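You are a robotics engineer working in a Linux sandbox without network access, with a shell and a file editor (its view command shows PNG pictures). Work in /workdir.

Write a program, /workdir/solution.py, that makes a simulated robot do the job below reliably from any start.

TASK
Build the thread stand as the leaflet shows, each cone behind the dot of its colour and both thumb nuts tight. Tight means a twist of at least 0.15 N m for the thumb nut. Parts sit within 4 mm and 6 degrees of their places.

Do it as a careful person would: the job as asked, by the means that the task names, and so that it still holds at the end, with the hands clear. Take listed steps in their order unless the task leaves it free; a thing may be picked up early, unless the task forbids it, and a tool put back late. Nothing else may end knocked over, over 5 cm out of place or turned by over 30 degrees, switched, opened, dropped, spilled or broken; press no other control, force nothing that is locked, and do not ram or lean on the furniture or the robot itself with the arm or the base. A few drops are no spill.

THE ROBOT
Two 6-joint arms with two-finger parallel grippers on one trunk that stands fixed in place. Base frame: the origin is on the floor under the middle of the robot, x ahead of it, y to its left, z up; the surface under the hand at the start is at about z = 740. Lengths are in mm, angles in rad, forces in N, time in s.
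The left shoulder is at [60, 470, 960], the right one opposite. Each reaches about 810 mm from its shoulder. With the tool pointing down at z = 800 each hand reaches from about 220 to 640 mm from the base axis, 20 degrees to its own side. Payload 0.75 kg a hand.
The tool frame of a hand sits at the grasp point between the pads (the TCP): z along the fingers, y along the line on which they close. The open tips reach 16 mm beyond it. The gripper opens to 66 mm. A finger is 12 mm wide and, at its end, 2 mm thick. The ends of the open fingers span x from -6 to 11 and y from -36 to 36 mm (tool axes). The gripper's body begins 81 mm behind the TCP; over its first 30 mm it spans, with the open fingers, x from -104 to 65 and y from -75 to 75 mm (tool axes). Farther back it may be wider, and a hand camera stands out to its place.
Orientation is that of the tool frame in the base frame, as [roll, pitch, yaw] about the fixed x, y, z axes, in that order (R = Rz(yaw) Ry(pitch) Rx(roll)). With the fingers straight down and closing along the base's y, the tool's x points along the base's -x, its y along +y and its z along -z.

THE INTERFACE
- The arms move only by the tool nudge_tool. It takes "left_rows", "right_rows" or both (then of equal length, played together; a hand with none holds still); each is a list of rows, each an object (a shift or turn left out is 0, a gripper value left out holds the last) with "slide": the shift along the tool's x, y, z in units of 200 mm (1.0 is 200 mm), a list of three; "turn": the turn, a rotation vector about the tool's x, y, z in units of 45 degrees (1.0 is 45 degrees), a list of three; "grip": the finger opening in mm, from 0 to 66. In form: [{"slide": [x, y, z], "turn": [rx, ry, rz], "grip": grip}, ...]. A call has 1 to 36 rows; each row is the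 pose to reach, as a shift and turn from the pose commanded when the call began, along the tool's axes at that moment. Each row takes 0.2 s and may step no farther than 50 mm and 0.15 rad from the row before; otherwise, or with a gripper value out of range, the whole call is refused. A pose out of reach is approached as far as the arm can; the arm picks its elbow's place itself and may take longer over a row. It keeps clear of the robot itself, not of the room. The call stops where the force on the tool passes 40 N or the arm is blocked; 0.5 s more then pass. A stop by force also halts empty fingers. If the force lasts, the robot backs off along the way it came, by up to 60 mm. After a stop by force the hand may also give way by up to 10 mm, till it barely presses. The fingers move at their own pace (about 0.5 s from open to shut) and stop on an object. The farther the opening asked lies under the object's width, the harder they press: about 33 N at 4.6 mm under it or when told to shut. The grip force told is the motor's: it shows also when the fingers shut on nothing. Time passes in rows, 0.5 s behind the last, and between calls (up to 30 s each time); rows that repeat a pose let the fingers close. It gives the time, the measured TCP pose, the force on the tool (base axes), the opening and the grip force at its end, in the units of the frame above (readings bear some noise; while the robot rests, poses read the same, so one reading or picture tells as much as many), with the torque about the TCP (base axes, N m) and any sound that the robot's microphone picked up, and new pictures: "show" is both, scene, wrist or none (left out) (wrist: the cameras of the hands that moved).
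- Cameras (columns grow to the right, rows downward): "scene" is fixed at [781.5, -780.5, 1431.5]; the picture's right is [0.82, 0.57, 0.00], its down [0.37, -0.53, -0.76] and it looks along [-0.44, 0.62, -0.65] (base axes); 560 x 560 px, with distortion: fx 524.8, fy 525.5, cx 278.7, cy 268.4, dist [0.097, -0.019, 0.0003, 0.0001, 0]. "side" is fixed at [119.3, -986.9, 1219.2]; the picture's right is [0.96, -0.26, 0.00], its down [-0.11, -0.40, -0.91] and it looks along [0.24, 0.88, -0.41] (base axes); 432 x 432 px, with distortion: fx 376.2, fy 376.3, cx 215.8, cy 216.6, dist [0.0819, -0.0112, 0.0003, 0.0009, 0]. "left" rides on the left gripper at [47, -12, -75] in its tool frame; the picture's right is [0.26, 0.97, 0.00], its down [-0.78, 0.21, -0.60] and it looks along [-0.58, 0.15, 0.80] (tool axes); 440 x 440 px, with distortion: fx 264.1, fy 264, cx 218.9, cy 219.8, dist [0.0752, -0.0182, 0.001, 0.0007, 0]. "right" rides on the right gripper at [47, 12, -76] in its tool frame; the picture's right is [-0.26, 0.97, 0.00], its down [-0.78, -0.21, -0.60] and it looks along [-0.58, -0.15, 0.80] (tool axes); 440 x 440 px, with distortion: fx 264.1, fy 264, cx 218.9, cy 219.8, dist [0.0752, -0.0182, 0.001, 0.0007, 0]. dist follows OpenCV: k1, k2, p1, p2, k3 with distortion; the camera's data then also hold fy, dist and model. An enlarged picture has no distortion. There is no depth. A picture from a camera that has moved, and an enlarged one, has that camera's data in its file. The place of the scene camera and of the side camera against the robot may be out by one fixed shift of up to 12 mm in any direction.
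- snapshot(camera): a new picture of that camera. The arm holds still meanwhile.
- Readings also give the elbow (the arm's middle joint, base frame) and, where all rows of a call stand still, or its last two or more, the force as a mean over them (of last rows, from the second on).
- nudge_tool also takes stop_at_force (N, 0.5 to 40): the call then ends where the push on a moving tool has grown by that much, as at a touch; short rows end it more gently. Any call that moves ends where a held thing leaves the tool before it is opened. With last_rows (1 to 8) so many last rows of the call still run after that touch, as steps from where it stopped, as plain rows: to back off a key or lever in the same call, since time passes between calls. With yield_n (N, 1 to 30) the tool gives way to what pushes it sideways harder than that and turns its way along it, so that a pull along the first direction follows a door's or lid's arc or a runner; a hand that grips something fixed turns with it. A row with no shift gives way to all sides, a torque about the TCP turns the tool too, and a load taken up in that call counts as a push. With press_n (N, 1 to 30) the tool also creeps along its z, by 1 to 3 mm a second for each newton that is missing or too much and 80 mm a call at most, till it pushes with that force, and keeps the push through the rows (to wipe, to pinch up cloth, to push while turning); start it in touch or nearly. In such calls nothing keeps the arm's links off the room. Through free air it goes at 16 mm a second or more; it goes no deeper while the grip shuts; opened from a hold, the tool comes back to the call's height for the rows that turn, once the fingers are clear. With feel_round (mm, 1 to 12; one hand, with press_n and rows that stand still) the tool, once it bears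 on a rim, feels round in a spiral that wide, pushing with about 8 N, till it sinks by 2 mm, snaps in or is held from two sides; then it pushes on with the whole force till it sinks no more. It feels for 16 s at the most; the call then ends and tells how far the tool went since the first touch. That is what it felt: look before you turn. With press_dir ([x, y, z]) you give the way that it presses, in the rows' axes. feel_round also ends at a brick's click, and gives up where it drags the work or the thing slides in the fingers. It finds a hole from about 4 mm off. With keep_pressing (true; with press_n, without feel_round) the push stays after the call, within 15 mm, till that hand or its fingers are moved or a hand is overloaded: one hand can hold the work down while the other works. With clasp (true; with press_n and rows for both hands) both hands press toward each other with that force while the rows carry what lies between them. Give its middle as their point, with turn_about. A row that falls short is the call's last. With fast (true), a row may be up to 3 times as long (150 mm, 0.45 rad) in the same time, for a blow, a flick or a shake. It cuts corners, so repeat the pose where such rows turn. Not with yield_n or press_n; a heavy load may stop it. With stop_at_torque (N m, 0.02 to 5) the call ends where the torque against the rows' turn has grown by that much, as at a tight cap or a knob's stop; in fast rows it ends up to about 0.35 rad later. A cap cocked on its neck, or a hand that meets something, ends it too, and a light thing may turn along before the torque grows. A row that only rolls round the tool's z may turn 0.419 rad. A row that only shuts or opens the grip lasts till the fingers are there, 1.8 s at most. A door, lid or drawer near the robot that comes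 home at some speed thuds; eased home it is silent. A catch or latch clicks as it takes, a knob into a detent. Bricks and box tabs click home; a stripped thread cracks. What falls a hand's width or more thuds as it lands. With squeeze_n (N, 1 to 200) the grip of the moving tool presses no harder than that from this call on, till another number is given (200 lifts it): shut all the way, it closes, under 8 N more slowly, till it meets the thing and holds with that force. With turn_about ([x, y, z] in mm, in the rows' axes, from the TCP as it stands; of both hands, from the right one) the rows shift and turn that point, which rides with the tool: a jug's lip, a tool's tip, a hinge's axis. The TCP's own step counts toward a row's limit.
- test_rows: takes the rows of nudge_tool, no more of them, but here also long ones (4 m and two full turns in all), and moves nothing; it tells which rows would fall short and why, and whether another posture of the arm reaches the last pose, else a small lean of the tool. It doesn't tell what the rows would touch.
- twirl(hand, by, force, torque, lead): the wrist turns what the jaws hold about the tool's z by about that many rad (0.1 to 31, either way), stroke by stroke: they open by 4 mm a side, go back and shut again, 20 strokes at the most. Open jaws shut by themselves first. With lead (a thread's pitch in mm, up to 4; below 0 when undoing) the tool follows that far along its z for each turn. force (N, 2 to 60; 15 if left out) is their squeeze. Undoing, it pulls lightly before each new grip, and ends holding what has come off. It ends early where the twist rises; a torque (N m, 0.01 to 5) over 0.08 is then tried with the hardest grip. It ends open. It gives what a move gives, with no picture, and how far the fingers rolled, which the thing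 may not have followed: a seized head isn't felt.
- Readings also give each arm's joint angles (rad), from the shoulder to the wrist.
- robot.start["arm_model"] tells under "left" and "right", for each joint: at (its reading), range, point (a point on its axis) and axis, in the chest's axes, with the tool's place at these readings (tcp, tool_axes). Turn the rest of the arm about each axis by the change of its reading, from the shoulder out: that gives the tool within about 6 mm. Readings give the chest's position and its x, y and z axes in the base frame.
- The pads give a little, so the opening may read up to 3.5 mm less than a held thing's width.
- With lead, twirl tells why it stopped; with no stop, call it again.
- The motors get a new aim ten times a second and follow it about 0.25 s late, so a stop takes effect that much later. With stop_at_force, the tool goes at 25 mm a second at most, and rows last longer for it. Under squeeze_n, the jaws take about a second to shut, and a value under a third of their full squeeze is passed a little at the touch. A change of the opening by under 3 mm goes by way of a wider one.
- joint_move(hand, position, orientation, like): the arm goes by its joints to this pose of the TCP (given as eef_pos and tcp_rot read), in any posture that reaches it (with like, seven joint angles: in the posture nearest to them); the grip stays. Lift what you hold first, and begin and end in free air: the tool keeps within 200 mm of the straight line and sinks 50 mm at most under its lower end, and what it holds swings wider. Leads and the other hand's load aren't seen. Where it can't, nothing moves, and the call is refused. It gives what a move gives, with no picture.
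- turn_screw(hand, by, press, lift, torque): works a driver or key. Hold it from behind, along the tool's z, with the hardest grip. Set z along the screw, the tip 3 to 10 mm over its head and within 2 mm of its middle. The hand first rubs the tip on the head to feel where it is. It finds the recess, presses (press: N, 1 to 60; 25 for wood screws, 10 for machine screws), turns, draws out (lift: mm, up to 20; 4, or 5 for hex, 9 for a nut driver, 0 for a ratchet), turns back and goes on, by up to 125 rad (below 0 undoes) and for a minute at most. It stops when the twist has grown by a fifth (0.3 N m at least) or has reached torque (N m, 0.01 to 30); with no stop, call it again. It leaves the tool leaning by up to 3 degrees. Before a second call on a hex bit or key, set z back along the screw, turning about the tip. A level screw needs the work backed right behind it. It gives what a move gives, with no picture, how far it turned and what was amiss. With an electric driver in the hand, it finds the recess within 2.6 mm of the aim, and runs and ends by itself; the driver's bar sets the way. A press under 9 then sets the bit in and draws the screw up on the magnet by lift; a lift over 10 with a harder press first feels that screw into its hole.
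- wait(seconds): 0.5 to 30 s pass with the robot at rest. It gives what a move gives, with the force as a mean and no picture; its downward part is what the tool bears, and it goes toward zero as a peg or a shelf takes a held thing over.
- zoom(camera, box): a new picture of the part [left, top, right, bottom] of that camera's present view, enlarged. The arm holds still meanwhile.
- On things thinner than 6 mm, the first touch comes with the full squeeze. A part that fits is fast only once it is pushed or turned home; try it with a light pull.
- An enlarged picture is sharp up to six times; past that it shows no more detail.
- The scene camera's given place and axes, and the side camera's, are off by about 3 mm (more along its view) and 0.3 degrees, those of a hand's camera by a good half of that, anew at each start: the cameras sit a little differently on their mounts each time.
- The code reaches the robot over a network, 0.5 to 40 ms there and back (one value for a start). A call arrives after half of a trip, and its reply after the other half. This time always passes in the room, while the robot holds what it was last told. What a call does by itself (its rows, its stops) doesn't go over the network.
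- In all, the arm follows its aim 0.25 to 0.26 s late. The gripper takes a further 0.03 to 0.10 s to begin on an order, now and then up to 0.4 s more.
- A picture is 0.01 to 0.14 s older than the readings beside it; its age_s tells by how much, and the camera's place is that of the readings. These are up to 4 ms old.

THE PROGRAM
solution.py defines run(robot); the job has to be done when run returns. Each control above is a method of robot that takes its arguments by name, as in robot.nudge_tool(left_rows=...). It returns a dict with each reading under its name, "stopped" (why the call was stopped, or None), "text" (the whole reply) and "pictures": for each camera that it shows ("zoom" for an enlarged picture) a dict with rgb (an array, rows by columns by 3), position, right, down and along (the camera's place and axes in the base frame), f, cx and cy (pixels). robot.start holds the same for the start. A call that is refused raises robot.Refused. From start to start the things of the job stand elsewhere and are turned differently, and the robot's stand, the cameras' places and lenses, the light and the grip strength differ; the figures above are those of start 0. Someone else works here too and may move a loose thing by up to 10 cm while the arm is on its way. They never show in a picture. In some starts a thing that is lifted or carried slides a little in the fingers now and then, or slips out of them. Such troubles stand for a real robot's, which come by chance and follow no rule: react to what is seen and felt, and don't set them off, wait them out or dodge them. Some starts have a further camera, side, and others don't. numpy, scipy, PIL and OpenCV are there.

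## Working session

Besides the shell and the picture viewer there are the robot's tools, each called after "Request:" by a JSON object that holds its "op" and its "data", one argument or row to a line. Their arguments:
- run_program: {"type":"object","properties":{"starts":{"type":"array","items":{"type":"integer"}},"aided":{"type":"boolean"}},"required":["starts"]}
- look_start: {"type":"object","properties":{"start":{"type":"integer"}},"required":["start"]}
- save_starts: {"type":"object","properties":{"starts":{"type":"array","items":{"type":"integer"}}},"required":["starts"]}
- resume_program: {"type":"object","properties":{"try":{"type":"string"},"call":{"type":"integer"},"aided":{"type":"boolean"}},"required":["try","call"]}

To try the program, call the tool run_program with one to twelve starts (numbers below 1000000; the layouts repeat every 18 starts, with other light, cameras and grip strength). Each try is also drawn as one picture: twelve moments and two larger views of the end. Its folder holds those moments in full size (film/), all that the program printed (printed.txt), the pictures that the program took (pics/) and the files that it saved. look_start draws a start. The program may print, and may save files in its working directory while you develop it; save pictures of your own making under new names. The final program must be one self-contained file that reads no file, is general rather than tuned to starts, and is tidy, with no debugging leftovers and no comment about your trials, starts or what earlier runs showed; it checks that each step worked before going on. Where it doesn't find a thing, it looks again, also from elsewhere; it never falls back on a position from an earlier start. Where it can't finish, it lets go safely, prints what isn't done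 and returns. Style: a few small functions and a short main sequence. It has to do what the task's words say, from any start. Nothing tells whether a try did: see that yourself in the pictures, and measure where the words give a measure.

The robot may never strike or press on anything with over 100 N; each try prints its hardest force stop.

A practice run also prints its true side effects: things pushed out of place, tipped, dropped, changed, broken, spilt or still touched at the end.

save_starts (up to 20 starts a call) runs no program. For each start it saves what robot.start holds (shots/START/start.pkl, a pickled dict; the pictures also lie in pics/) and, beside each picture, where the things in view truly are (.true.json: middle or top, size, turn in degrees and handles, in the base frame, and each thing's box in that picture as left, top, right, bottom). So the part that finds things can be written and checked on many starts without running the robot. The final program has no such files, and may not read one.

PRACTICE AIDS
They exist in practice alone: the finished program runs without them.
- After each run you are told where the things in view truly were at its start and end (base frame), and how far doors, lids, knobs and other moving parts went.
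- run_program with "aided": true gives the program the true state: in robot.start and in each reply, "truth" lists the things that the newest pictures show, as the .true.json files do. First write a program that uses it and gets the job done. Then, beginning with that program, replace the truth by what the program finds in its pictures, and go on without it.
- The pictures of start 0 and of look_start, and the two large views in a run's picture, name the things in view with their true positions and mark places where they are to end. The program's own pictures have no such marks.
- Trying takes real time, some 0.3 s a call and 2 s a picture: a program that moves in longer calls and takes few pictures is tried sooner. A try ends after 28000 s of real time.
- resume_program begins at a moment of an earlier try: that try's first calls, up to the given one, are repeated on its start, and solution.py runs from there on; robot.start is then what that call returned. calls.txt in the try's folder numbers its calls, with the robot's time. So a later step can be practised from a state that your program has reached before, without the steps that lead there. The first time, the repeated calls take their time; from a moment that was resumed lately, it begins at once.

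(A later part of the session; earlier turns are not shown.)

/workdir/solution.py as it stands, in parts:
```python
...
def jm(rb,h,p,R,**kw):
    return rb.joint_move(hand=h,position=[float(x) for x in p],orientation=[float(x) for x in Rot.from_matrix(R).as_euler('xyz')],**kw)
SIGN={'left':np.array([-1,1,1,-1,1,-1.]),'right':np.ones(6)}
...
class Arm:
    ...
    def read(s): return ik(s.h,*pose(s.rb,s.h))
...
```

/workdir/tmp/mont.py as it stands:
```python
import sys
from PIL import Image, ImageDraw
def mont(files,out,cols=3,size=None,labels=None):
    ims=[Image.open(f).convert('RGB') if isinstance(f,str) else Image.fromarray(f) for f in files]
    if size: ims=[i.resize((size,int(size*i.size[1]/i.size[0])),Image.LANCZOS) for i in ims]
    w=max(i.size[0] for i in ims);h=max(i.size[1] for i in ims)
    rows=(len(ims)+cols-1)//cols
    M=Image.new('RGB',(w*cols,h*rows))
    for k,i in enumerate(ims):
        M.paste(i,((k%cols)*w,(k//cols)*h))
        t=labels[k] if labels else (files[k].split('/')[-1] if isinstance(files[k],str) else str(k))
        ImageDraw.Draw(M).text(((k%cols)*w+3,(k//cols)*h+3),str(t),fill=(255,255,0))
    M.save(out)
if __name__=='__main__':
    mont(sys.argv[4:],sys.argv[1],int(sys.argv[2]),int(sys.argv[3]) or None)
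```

```bash
mkdir -p /workdir/src; cd /workdir; cat > src/10_geom.py <<'E'
"""Builds the thread stand in the leaflet's order.

Bobbin, dishes, holders, cones, posts, guide bar, thumb nuts. The hand cameras
find every part by fitting its outline, and the stand's base doubles as the
target on which both arms are calibrated. Lengths are in mm and angles in rad;
a pose is a 4 x 4 matrix, and a part's frame sits in the middle of its foot.
"""
import itertools
from dataclasses import dataclass, field

import cv2
import numpy as np
from numpy import pi, radians
from numpy.linalg import inv, norm
from scipy.ndimage import gaussian_filter1d
from scipy.spatial.transform import Rotation


class Trouble(Exception):
    """A step did not work."""


# ---------------------------------------------------------------- geometry

def shift(point):
    pose = np.tile(np.eye(4), np.shape(point)[:-1] + (1, 1))
    pose[..., :3, 3] = point
    return pose


def up(height):
    return shift(np.multiply.outer(height, [0, 0, 1]))


def spin(axis, angle):
    """Turn about the x, y or z axis (0, 1, 2)."""
    pose = np.tile(np.eye(4), np.shape(angle) + (1, 1))
    i, j = (axis + 1) % 3, (axis + 2) % 3
    pose[..., i, i] = pose[..., j, j] = np.cos(angle)
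    pose[..., j, i] = np.sin(angle)
    pose[..., i, j] = -pose[..., j, i]
    return pose


def twist(step):
    """Pose from a shift and a rotation vector."""
    pose = shift(step[..., :3])
    pose[..., :3, :3] = Rotation.from_rotvec(step[..., 3:]).as_matrix()
    return pose


def untwist(pose):
    return np.concatenate([pose[..., :3, 3], Rotation.from_matrix(pose[..., :3, :3]).as_rotvec()], -1)


def put(pose, points):
    """Points of a frame in its parent's frame."""
    points = np.asarray(points, float)
    if points.ndim == 1:
        return pose[..., :3, :3] @ points + pose[..., :3, 3]
    return points @ np.swapaxes(pose[..., :3, :3], -1, -2) + pose[..., None, :3, 3]


def heading(pose):
    return np.arctan2(-pose[0, 1], pose[1, 1])


def slant(pose):
    return np.arccos(np.clip(pose[2, 2], -1, 1))


def apart(a, b):
    """Level distance between two poses."""
    return norm(a[..., :2, 3] - b[..., :2, 3], axis=-1)


def pointing(yaw, lean):
    """Fingers down; a negative lean swings the hand's camera over the fingertips."""
    return spin(2, yaw) @ spin(1, pi - np.asarray(lean))


# -------------------------------------------------------------- kinematics

SIDES = {'right': -1, 'left': 1}
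UPPER_ARM, FOREARM, HAND, ELBOW_BEND = 305.87, 300.0, 199.72, 0.196
JOINT_LOW = np.array([-2.0, -1.5, 0.52, -2.6, 0.3, -2.93])
JOINT_HIGH = np.array([2.0, 1.17, 2.75, 2.6, 2.1, 2.93])


def shoulder(side):
    return np.array([60.0, 470.0 * SIDES[side], 960.0])


def links(side, q):
    """Poses of elbow, wrist and tool."""
    elbow = shift(shoulder(side)) @ spin(2, q[..., 0]) @ spin(1, q[..., 1] + ELBOW_BEND) @ up(UPPER_ARM)
    wrist = elbow @ spin(1, q[..., 2] - ELBOW_BEND) @ up(FOREARM)
    return elbow, wrist, wrist @ spin(2, q[..., 3]) @ spin(1, q[..., 4]) @ spin(2, q[..., 5]) @ up(HAND)


def forward(side, q):
    return links(side, np.asarray(q))[2]


def inverse(side, tool):
    """Joint angles for tool poses; `reachable` tells which of them hold."""
    wrist = put(tool, [0, 0, -HAND]) - shoulder(side)
    span = norm(wrist, axis=-1)
    bend = np.arccos(np.clip((span ** 2 - UPPER_ARM ** 2 - FOREARM ** 2) / (2 * UPPER_ARM * FOREARM), -1, 1))
    waist = np.arctan2(wrist[..., 1], wrist[..., 0])
    lift = np.arccos(wrist[..., 2] / span) - np.arctan2(FOREARM * np.sin(bend), UPPER_ARM + FOREARM * np.cos(bend))
    rest = spin(1, -lift - bend) @ spin(2, -waist) @ tool
    return np.stack([waist, lift - ELBOW_BEND, bend + ELBOW_BEND, np.arctan2(rest[..., 1, 2], rest[..., 0, 2]),
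                     np.arccos(np.clip(rest[..., 2, 2], -1, 1)), np.arctan2(rest[..., 2, 1], -rest[..., 2, 0])], -1)


def reachable(q):
    return ((q > JOINT_LOW) & (q < JOINT_HIGH)).all(-1)


def weight_torque(q):
    """Torque of the arm's own weight on each joint, in N m."""
    nudged = np.asarray(q)[..., None, :] + np.vstack([np.zeros(6), 1e-4 * np.eye(6)])
    elbow, wrist, tool = links('right', nudged)
    energy = 9.81e-3 * (0.96 * elbow[..., 2, 3] + 0.43 * wrist[..., 2, 3] + 0.9 * put(tool, [-12, 0, -105])[..., 2])
    return (energy[..., :1] - energy[..., 1:]) / 1e-4


E
cat > src/20_vision.py <<'E'
# ------------------------------------------------------------------ vision

class View:
    """An undistorted picture with the camera's place."""

    def __init__(self, picture):
        self.image = picture['rgb'].astype(np.float32)
        self.size = len(self.image)
        self.lens = np.array([[picture['f'], 0, picture['cx']], [0, picture['f'], picture['cy']], [0, 0, 1]])
        self.pose = shift(picture['position'])
        axes = np.array([picture['right'], picture['down'], picture['along']]).T
        self.pose[:3, :3] = Rotation.from_matrix(axes).as_matrix()
        self.covered = np.zeros(self.image.shape[:2], np.uint8)
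        self.joints = None

    def project(self, points):
        rays = put(inv(self.pose), points) @ self.lens.T
        return rays[..., :2] / np.maximum(rays[..., 2:], 1.0)

    def scale(self, point):
        """Pixels per mm at a point."""
        return self.lens[0, 0] / max(put(inv(self.pose), point)[2], 20.0)

    def sample(self, pixels, image=None):
        grid = np.clip(pixels, -9, 9999).astype(np.float32).reshape(len(pixels), -1, 2)
        image = self.image if image is None else image
        values = cv2.remap(image, grid, None, cv2.INTER_LINEAR, borderMode=cv2.BORDER_REPLICATE)
        return values.reshape(pixels.shape[:-1] + image.shape[2:])

    def shows(self, pixels):
        return (pixels.min(-1) > 3) & (pixels.max(-1) < self.size - 4) & (self.sample(pixels, self.covered) == 0)

    def without(self, bodies):
        """This view with convex bodies, given by their corners, masked out."""
        view = object.__new__(View)
        view.__dict__.update(self.__dict__, covered=self.covered.copy())
        for corners in bodies:
            ahead = corners[put(inv(self.pose), corners)[:, 2] > 8]
            if len(ahead) > 2:
                cv2.fillConvexPoly(view.covered, cv2.convexHull(self.project(ahead).astype(np.int32)), 255)
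        return view

    def plan(self, corner, size, step):
        """The picture as it falls on a level rectangle, and where that is seen."""
        camera = self.lens @ inv(self.pose)[:3]
        warp = np.c_[camera[:, :2] * step, camera @ np.r_[corner, 1]]
        size = tuple(int(n / step) for n in size)
        flags = cv2.WARP_INVERSE_MAP | cv2.INTER_LINEAR
        seen = cv2.warpPerspective(255 - self.covered, warp, size, flags=flags) == 255
        seen &= np.add.outer(warp[2, 1] * np.arange(size[1]), warp[2, 0] * np.arange(size[0])) + warp[2, 2] > 0
        return cv2.warpPerspective(self.image, warp, size, flags=flags), seen


# An outline is an array with one row for each edge point: place, direction and
# shade (1 if the picture is lighter to the left of the direction, -1 if darker).

def arc(centre, radius, shade, count=32, start=0.0, span=2 * pi):
    angle = start + (np.arange(count) + 0.5) / count * span
    cos, sin, zero = np.cos(angle), np.sin(angle), np.zeros(count)
    return np.c_[centre + radius * np.c_[cos, sin, zero], -sin, cos, zero, zero + shade]


def line(start, end, shade, count):
    way = np.subtract(end, start)
    return np.c_[start + np.outer((np.arange(count) + 0.5) / count, way), np.tile([*way / norm(way), shade], (count, 1))]


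def rectangle(centre, half_x, half_y, shade, spacing, corner=0.0):
    edges = []
    for k in range(4):
        a, b = (half_y, half_x) if k % 2 else (half_x, half_y)
        frame = shift(centre) @ spin(2, k * pi / 2)
        edges.append(line(*put(frame, [[a, corner - b, 0], [a, b - corner, 0]]), shade, int(2 * b / spacing)))
        if corner > 2:
            edges.append(arc(put(frame, [a - corner, b - corner, 0]), corner, shade, 5, k * pi / 2, pi / 2))
    return np.vstack(edges)


def flanks(solid, eye, shade, count):
    """The two silhouette lines of an upright frustum (x, y, r0, z0, r1, z1)."""
    x, y, r0, z0, r1, z1 = solid
    ratio = (r0 + (r1 - r0) * (eye[2] - z0) / (z1 - z0)) / max(np.hypot(eye[0] - x, eye[1] - y), 1e-6)
    if abs(ratio) >= 1:
        return np.zeros((0, 7))
    edges = []
    for side in (1, -1):
        frame = shift([x, y, 0]) @ spin(2, np.arctan2(eye[1] - y, eye[0] - x) + side * np.arccos(ratio))
        edges.append(line(*put(frame, [[r0, 0, z0], [r1, 0, z1]])[::side], shade, count))
    return np.vstack(edges)


def facing(edges, eye):
    """Which points of a level, anticlockwise outline have their wall towards the eye."""
    return (eye[0] - edges[:, 0]) * edges[:, 4] > (eye[1] - edges[:, 1]) * edges[:, 3]


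def unhidden(edges, eye, solids):
    """The edge points that no upright frustum hides from the eye."""
    x, y, r0, z0, r1, z1 = np.array(solids, float).T
    px, py, pz = edges[:, :3].T[..., None]
    dx, dy, dz = (eye - edges[:, :3]).T[..., None]
    enter, leave = np.sort([(z0 + 0.1 - pz) / dz, (z1 - 0.1 - pz) / dz], 0).clip(0, 1)
    slope = (r1 - r0) / (z1 - z0)
    radius, growth = r0 - 0.2 + slope * (pz - z0), slope * dz
    a = dx ** 2 + dy ** 2 - growth ** 2
    b = (px - x) * dx + (py - y) * dy - radius * growth
    c = (px - x) ** 2 + (py - y) ** 2 - radius ** 2
    t = np.array([enter, leave, np.clip(-b / np.maximum(a, 1e-9), enter, leave)])
    return edges[~((enter < leave) & (((a * t + 2 * b) * t + c).min(0) < 0)).any(1)]


def projected(view, shape, pose):
    """Those points of a shape's outline that are in view: rows, pixels and normals to their left."""
    edges = shape(put(inv(pose), view.pose[:3, 3]))
    pixels = view.project(put(pose, edges[:, :3]))
    along = view.project(put(pose, edges[:, :3] + 0.1 * edges[:, 3:6])) - pixels
    normals = along[:, ::-1] * [1, -1] / (norm(along, axis=1, keepdims=True) + 1e-9)
    keep = view.shows(pixels)
    return edges[keep], pixels[keep], normals[keep]


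def find_edges(view, pixels, normals, shades, reach):
    """The likeliest edge along each normal, and whether there is one."""
    across = np.arange(-reach - 3, reach + 3.1, 0.5)
    grid = (pixels[:, None, None] + across[:, None, None] * normals[:, None, None]
            + np.linspace(-2, 2, 4)[:, None] * (normals[:, ::-1] * [1, -1])[:, None, None])
    profile = 20 * np.sqrt(view.sample(grid).mean(2) + 4)
    slope = 2 * gaussian_filter1d(profile, 1.6, axis=1, order=1)
    strength = norm(slope, axis=2) * (slope.sum(2) * shades[:, None] >= 0)
    before, peak, after = strength[:, 5:-7], strength[:, 6:-6], strength[:, 7:-5]
    merit = peak * (peak >= before) * (peak >= after) * np.exp(-(across[6:-6] / reach) ** 2)
    best = np.arange(len(pixels)), merit.argmax(1)
    fine = 0.25 * (before - after)[best] / np.minimum((before - 2 * peak + after)[best], -1e-6)
    found = pixels + (across[6:-6][best[1]] + fine.clip(-0.5, 0.5))[:, None] * normals
    return found, (merit[best] > 0) & (peak[best] > 4) & view.shows(found)


@dataclass
class Match:
    pose: np.ndarray
    share: float = 0.0      # of the outline in view, how much lies on an edge
    count: int = 0
    information: np.ndarray = None


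def fit(view, shape, start, slack, reaches):
    """Moves a shape onto the picture's edges; slack is the start's spread in mm and degrees."""
    prior = np.diag(np.r_[slack[:3], radians(slack[3:])] ** -2.0)
    probes = np.vstack([np.zeros(6), np.diag([1e-2] * 3 + [1e-4] * 3)])
    step = np.zeros(6)
    for reach in reaches:
        edges, pixels, normals = projected(view, shape, start @ twist(step))
        if len(edges) < 8:
            return Match(start)
        found, good = find_edges(view, pixels, normals, edges[:, 6], reach)
        for _ in range(5):
            misses = ((view.project(put(start @ twist(step + probes), edges[:, :3])) - found) * normals).sum(-1)
            slopes = (misses[1:] - misses[0]) / probes.sum(0)[:, None]
            weights = good / (1 + (5 * misses[0] / reach) ** 2) / (reach / 4) ** 2
            information = (slopes * weights) @ slopes.T
            step -= np.linalg.solve(information + prior, (slopes * weights) @ misses[0] + prior @ step)
    close = good & (abs(misses[0]) < 0.4 * reaches[-1])
    return Match(start @ twist(step), close.mean(), int(close.sum()), information)


def best_of(view, shape, poses, blur=1.0):
    """Of poses that lie close together, the one whose outline follows the picture's edges best."""
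    middle = poses[len(poses) // 2]
    edges, _, normals = projected(view, shape, middle)
    if len(edges) < 8:
        return middle
    image = cv2.GaussianBlur(20 * np.sqrt(view.image + 4), (0, 0), blur)
    pixels = view.project(put(poses, edges[:, :3]))
    across, along = (view.sample(pixels + blur * way, image) - view.sample(pixels - blur * way, image)
                     for way in (normals, normals[:, ::-1] * [1, -1]))
    power, stray = (across ** 2).sum(-1), (along ** 2).sum(-1)
    merit = (power * (across.sum(-1) * edges[:, 6] >= 0) - stray) / (power + stray + 150)
    return poses[(merit * view.shows(pixels)).sum(1).argmax()]


def around(pose, radius, count=11):
    """Poses on a level grid around a pose."""
    steps = np.linspace(-radius, radius, count)
    return shift([(x, y, 0) for x in steps for y in steps]) @ pose


def ring_response(image, seen, rings):
    """How well concentric circles (radius in pixels, shade) match around each pixel of a plan."""
    image = cv2.GaussianBlur(20 * np.sqrt(image + 4), (0, 0), 0.8)
    dx, dy = (cv2.Sobel(image, -1, *order, scale=1 / 4) for order in ((1, 0), (0, 1)))
    xx, xy, yy = (dx * dx).sum(2), (dx * dy).sum(2), (dy * dy).sum(2)
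    gain = cv2.erode(seen.astype(np.float32), np.ones((5, 5))) / (xx + yy + 100)
    total = 0
    for radius, shade in rings:
        y, x = np.mgrid[-int(radius) - 2:int(radius) + 3, -int(radius) - 2:int(radius) + 3]
        band, angle = np.exp(-(np.hypot(x, y) - radius) ** 2), np.arctan2(y, x) * (1 if shade else 2)
        if shade:
            cos, sin = (-shade * d.sum(2) * np.sqrt(gain / 3) for d in (dx, dy))
        else:
            cos, sin = (xx - yy) * gain, 2 * xy * gain
        total += (cv2.filter2D(cos, -1, band * np.cos(angle)) + cv2.filter2D(sin, -1, band * np.sin(angle))) / band.sum()
    return total / len(rings)


def best_rectangle(feature, corner, step, patches):
    """Best level pose, lying roughly crosswise, for weighted patches (x, y, half x, half y, weight) on a plan."""
    half = int(max(np.hypot(abs(x) + a, abs(y) + b) for x, y, a, b, _ in patches) / step) + 2
    rows, columns = np.mgrid[-half:half + 1, -half:half + 1] * step
    results = []
    for yaw in radians(np.arange(-126, -53, 2)):
        u, v = columns * np.cos(yaw) + rows * np.sin(yaw), rows * np.cos(yaw) - columns * np.sin(yaw)
        kernel = sum(weight * np.clip(np.minimum(a - abs(u - x), b - abs(v - y)) / step + 0.5, 0, 1)
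                     for x, y, a, b, weight in patches)
        response = cv2.filter2D(feature.astype(np.float32), -1, kernel / kernel.clip(0).sum(),
                                borderType=cv2.BORDER_CONSTANT)
        _, merit, _, (column, row) = cv2.minMaxLoc(response)
        results.append((merit, shift(corner + step * np.array([column, row, 0])) @ spin(2, yaw)))
    return max(results, key=lambda result: result[0])


E
cat > src/40_arm.py <<'E'
# --------------------------------------------------------------------- arm

SAG = radians([0, 0.135, 0.11, 0.5, 0.4, 0])                # per N m of weight
FRICTION = radians([0.14, 0.1, 0.12, 0.24, 0.3, 0.25])      # how far a joint trails its aim
LOAD_FRICTION = radians([0, 0.09, 0.1, 0.1, 0.1, 0])        # more of that per N m
BACKLASH = radians([0.02, 0.01, 0.04, 0.05, 0.05, 0.07])
OPEN = 66.0


class Arm:
    """One arm. Its joint angles are the readings plus the calibrated offsets."""

    def __init__(self, robot, side):
        self.robot, self.side = robot, side
        self.errors = np.zeros(14)      # joint offsets, camera mount, flex of shoulder and elbow
        self.reading, self.play, self.way = None, np.zeros(6), np.zeros(6)
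        self.note(robot.start)
        self.aim = self.read_pose
        self.start_view = View(robot.start['pictures'][side])
        self.mount = inv(self.read_pose) @ self.start_view.pose
        self.load = self.hold = None    # the part in the fingers and its pose in the tool's frame

    def note(self, reply):
        self.reply = reply
        self.gap = reply[self.side + '_finger_gap']
        self.read_pose = shift(reply[self.side + '_eef_pos'])
        self.read_pose[:3, :3] = Rotation.from_euler('xyz', reply[self.side + '_tcp_rot']).as_matrix()
        before, self.reading = self.reading, inverse(self.side, self.read_pose)
        if before is not None:
            self.play = np.clip(self.play + before - self.reading, -BACKLASH, BACKLASH)

    def offsets(self, q, errors=None):
        errors = self.errors if errors is None else errors
        return errors[:6] + weight_torque(q) * np.r_[0, errors[12:], 0, 0, 0]

    @property
    def q(self):
        return self.reading + self.play + self.offsets(self.reading)

    @property
    def tool(self):
        return forward(self.side, self.q)

    def camera(self, joints, errors):
        return forward(self.side, joints + self.offsets(joints, errors)) @ self.mount @ twist(errors[6:12])

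    def look(self, point=None, width=None):
        """A picture from this hand, if wanted enlarged to so many mm around a point; fingers are masked."""
        whole, joints = self.start_view, self.reading + self.play
        whole.pose = self.camera(joints, self.errors)
        box = [0, 0, whole.size, whole.size]
        if point is not None:
            half = np.clip(whole.scale(point) * width / 2, whole.size / 12, whole.size / 2)
            middle = np.clip(whole.project(point), half, whole.size - half)
            box = np.r_[middle - half, middle + half].round().tolist()
        view = View(self.robot.zoom(camera=self.side, box=box)['pictures']['zoom'])
        view.pose, view.joints = whole.pose, joints
        finger = np.array([(side * x, self.gap / 2 + y, z) for side in (1, -1) for x, y, z in
                           [(8, -1.5, 18.5), (8, 4, 18.5), (28, 5, -42), (28, 29, -42), (20, 7, -70), (20, 29, -70)]])
        return view.without([put(self.tool, finger * [1, side, 1]) for side in (1, -1)])

    def aims(self, path, pace):
        """Poses to command so that the soft joints follow a path; long steps are split."""
        steps = [self.q]
        for q in path:
            move = untwist(inv(forward(self.side, np.linspace(steps[-1], q, 9)[:-1]))
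                           @ forward(self.side, np.linspace(steps[-1], q, 9)[1:]))
            size = 8 * max(norm(move[:, :3], axis=1).max() / 45, norm(move[:, 3:], axis=1).max() / 0.14)
            size = max(size, abs(q - steps[-1]).max() / 0.2)
            steps += list(np.linspace(steps[-1], q, int(size / pace) + 2)[1:])
        ways, way = [], self.way * 0
        for change in np.diff(steps, axis=0):
            way = np.clip(way + change / radians(0.12), -1, 1)
            ways.append(way)
        steps = np.array(steps[1:])
        torque = weight_torque(steps)
        lead = np.array(ways) * (FRICTION + LOAD_FRICTION * abs(torque)) - SAG * torque
        return forward(self.side, steps - self.offsets(steps) + lead)

    def rows(self, aims, grip=None):
        """Rows for nudge_tool that lead through these poses."""
        steps = untwist(inv(self.aim) @ aims)
        self.aim = aims[-1]
        return [{'slide': (step[:3] / 200).tolist(), 'turn': (step[3:] / (pi / 4)).tolist(),
                 **({} if grip is None else {'grip': float(grip)})} for step in steps]

    def send(self, aims, grip=None, **options):
        for first in range(0, len(aims), 36):
            rows = self.rows(aims[first:first + 36], grip)
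            self.note(self.robot.nudge_tool(**{self.side + '_rows': rows}, **options))

    def follow(self, path, grip=None, pace=2.0):
        aims = self.aims(path, pace)
        self.send(np.concatenate([aims, aims[-1:]]), grip, fast=True)


E
cat > dev/devhead.py <<'E'


# ================= DEV =================
import pickle, time, sys, traceback
LOG=[]
class Rec:
    def __init__(s,robot): s.r=robot; s.Refused=robot.Refused; s.start=robot.start; s.n=0; s.t=0; s.truth=robot.start.get('truth'); LOG.append(('start',{},s.strip(robot.start),0))
    def strip(s,r):
        d=dict(r); d['pictures']={k:{a:b for a,b in v.items() if a!='rgb'} for k,v in r.get('pictures',{}).items()}; return d
    def __getattr__(s,name):
        def f(**kw):
            t=time.time(); r=getattr(s.r,name)(**kw); s.n+=1; s.t=r.get('t',s.t)
            if r.get('truth'): s.truth=r['truth']
            LOG.append((name,kw,s.strip(r),time.time()-t)); return r
        return f
    def save(s): pickle.dump(LOG,open('log.pkl','wb'))
np.set_printoptions(precision=2,suppress=True,linewidth=170)
E
cat > dev/tail_survey.py <<'E'
SURVEY=[(400,150,55,-28),(380,130,10,-5),(400,170,140,-20),(420,250,0,-30),(420,480,-20,-30),(490,450,-10,-5),(470,250,10,-5)]
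def run(robot):
    rb=Rec(robot); t0=time.time()
    try:
        A={s:Arm(rb,s) for s in SIDES}
        park=lambda s:inverse(s,shift([270,SIDES[s]*430,1060])@pointing(0,0))
        for s,a in A.items(): a.follow([park(s)],0)
        for i in range(2):
            for j in range(2): rb.zoom(camera='scene',box=[60+i*230,90+j*230,300+i*230,330+j*230])
        for s,a in A.items():
            k=SIDES[s]
            for x,y,yaw,lean in SURVEY:
                R=pointing(radians(-k*yaw),radians(lean)); T=shift([x,k*y+(40 if y<200 else 0),1120])@R@shift(-a.mount[:3,3])
                for i in range(30):
                    q=inverse(s,T)
                    if reachable(q): break
                    d=shoulder(s)-T[:3,3]; d[2]=0; T=shift(d/norm(d)*8)@T
                a.follow([q]); a.look()
            a.follow([park(s)],0)
    finally: rb.save(); print(time.time()-t0)
E
cat > dev/build.sh <<'E'
#!/bin/bash
cd /workdir; cat src/*.py > solution.py; if [ -n "$1" ]; then cat dev/devhead.py dev/tail_$1.py >> solution.py; fi; python3 -c "import ast;ast.parse(open('solution.py').read())"
E
chmod +x dev/build.sh; dev/build.sh survey
```

```text
(no output)
```

Request:
{"op": "run_program", "data": {
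  "starts": [8],
  "aided": true
}}

```text
start 8: the program ran to its end; ended at 31 s after 36 calls; force stops 0; side effects: none; picture: runs/009_start8/film.png
truly, at the start (base frame, mm): thread stand base middle [470.0, 2.0, 790.0], turned -95.0 degrees; cone dish middle [352.0, -373.0, 755.0], turned -90.0 degrees; cone holder middle [345.0, 283.0, 766.0], turned -89.0 degrees; yellow overlock cone middle [584.0, 396.0, 802.0], turned -89.0 degrees; cone dish middle [454.0, -254.0, 755.0], turned -62.0 degrees; cone holder middle [695.0, 263.0, 760.0], turned -77.0 degrees; green overlock cone middle [585.0, 286.0, 802.0], turned -89.0 degrees; cone dish middle [783.0, -420.0, 749.0], turned 156.0 degrees; cone holder middle [417.0, 283.0, 766.0], turned -89.0 degrees; red overlock cone middle [479.0, 417.0, 802.0], turned 65.0 degrees; cone dish middle [470.0, -357.0, 755.0], turned 109.0 degrees; cone holder middle [394.0, 424.0, 766.0], turned -46.0 degrees; blue overlock cone middle [497.0, 285.0, 802.0], turned -89.0 degrees; thread guide bar middle [324.0, -1.0, 764.0], turned -84.0 degrees; square post middle [578.0, -268.0, 856.0], turned -90.0 degrees; square post middle [578.0, -368.0, 856.0], turned -90.0 degrees
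truly, at the end (base frame, mm): thread stand base middle [470.0, 2.0, 790.0], turned -95.0 degrees; cone dish middle [352.0, -373.0, 755.0], turned -90.0 degrees; cone holder middle [345.0, 283.0, 766.0], turned -89.0 degrees; yellow overlock cone middle [584.0, 396.0, 802.0], turned -89.0 degrees; cone dish middle [454.0, -254.0, 755.0], turned -62.0 degrees; cone holder middle [695.0, 263.0, 760.0], turned -77.0 degrees; green overlock cone middle [585.0, 286.0, 802.0], turned -89.0 degrees; cone dish middle [783.0, -420.0, 749.0], turned 156.0 degrees; cone holder middle [417.0, 283.0, 766.0], turned -89.0 degrees; red overlock cone middle [479.0, 417.0, 802.0], turned 65.0 degrees; cone dish middle [470.0, -357.0, 755.0], turned 109.0 degrees; cone holder middle [394.0, 424.0, 766.0], turned -46.0 degrees; blue overlock cone middle [497.0, 285.0, 802.0], turned -89.0 degrees; thread guide bar middle [324.0, -1.0, 764.0], turned -84.0 degrees; square post middle [578.0, -268.0, 856.0], turned -90.0 degrees; square post middle [578.0, -368.0, 856.0], turned -90.0 degrees
46.102295875549316
```

```bash
cd /workdir; python3 tmp/mont.py tmp/a.png 5 330 $(ls runs/009_start8/pics/*zoom.png | tail -14)
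```

```text
(no output)
```

View /workdir/tmp/a.png

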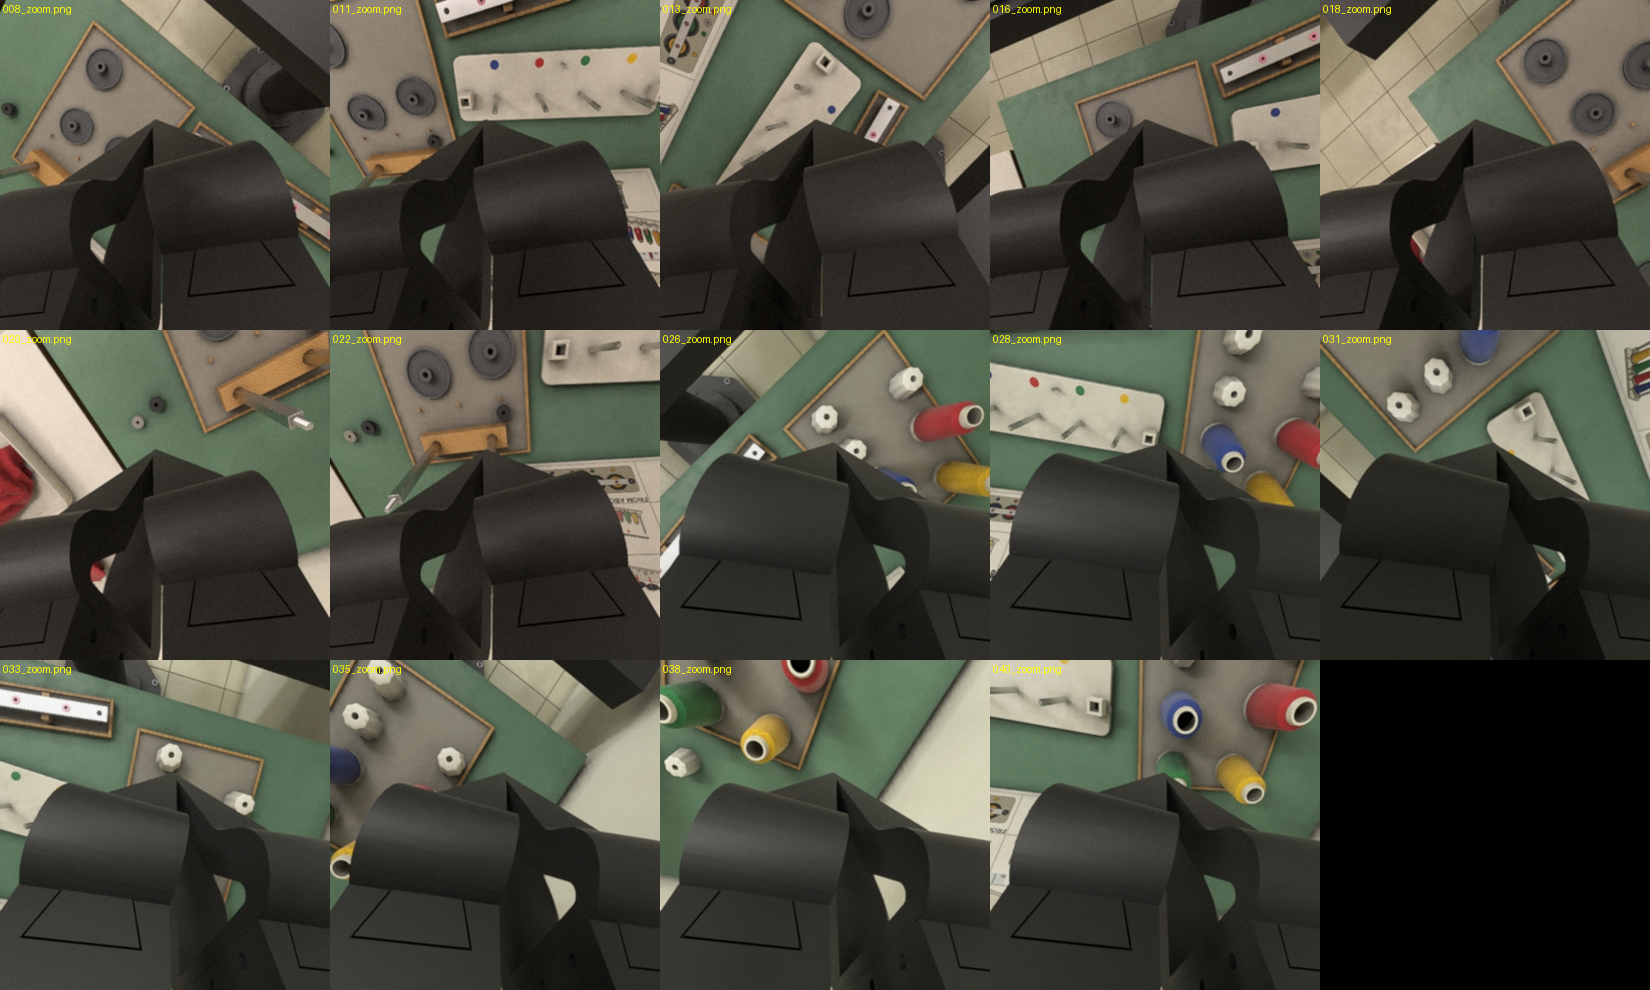

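```bash
cd /workdir && ls && ls src dev tmp runs
```

```text
dev
pics
runs
shots
solution.py
src
start0
tmp
dev:
base0.py
build.sh
devhead.py
fit0.py
kin0.py
off.py
tail_survey.py

runs:
002_start2
003_start0
004_start0
004_start4
004_start9
005_start2
006_start2
007_start3
008_start3
009_start8

src:
10_geom.py
20_vision.py
40_arm.py

tmp:
V.pkl
a.png
b.png
c.png
mont.py
plot.py
t1.py
t2.py
t3.py
t4.py
```

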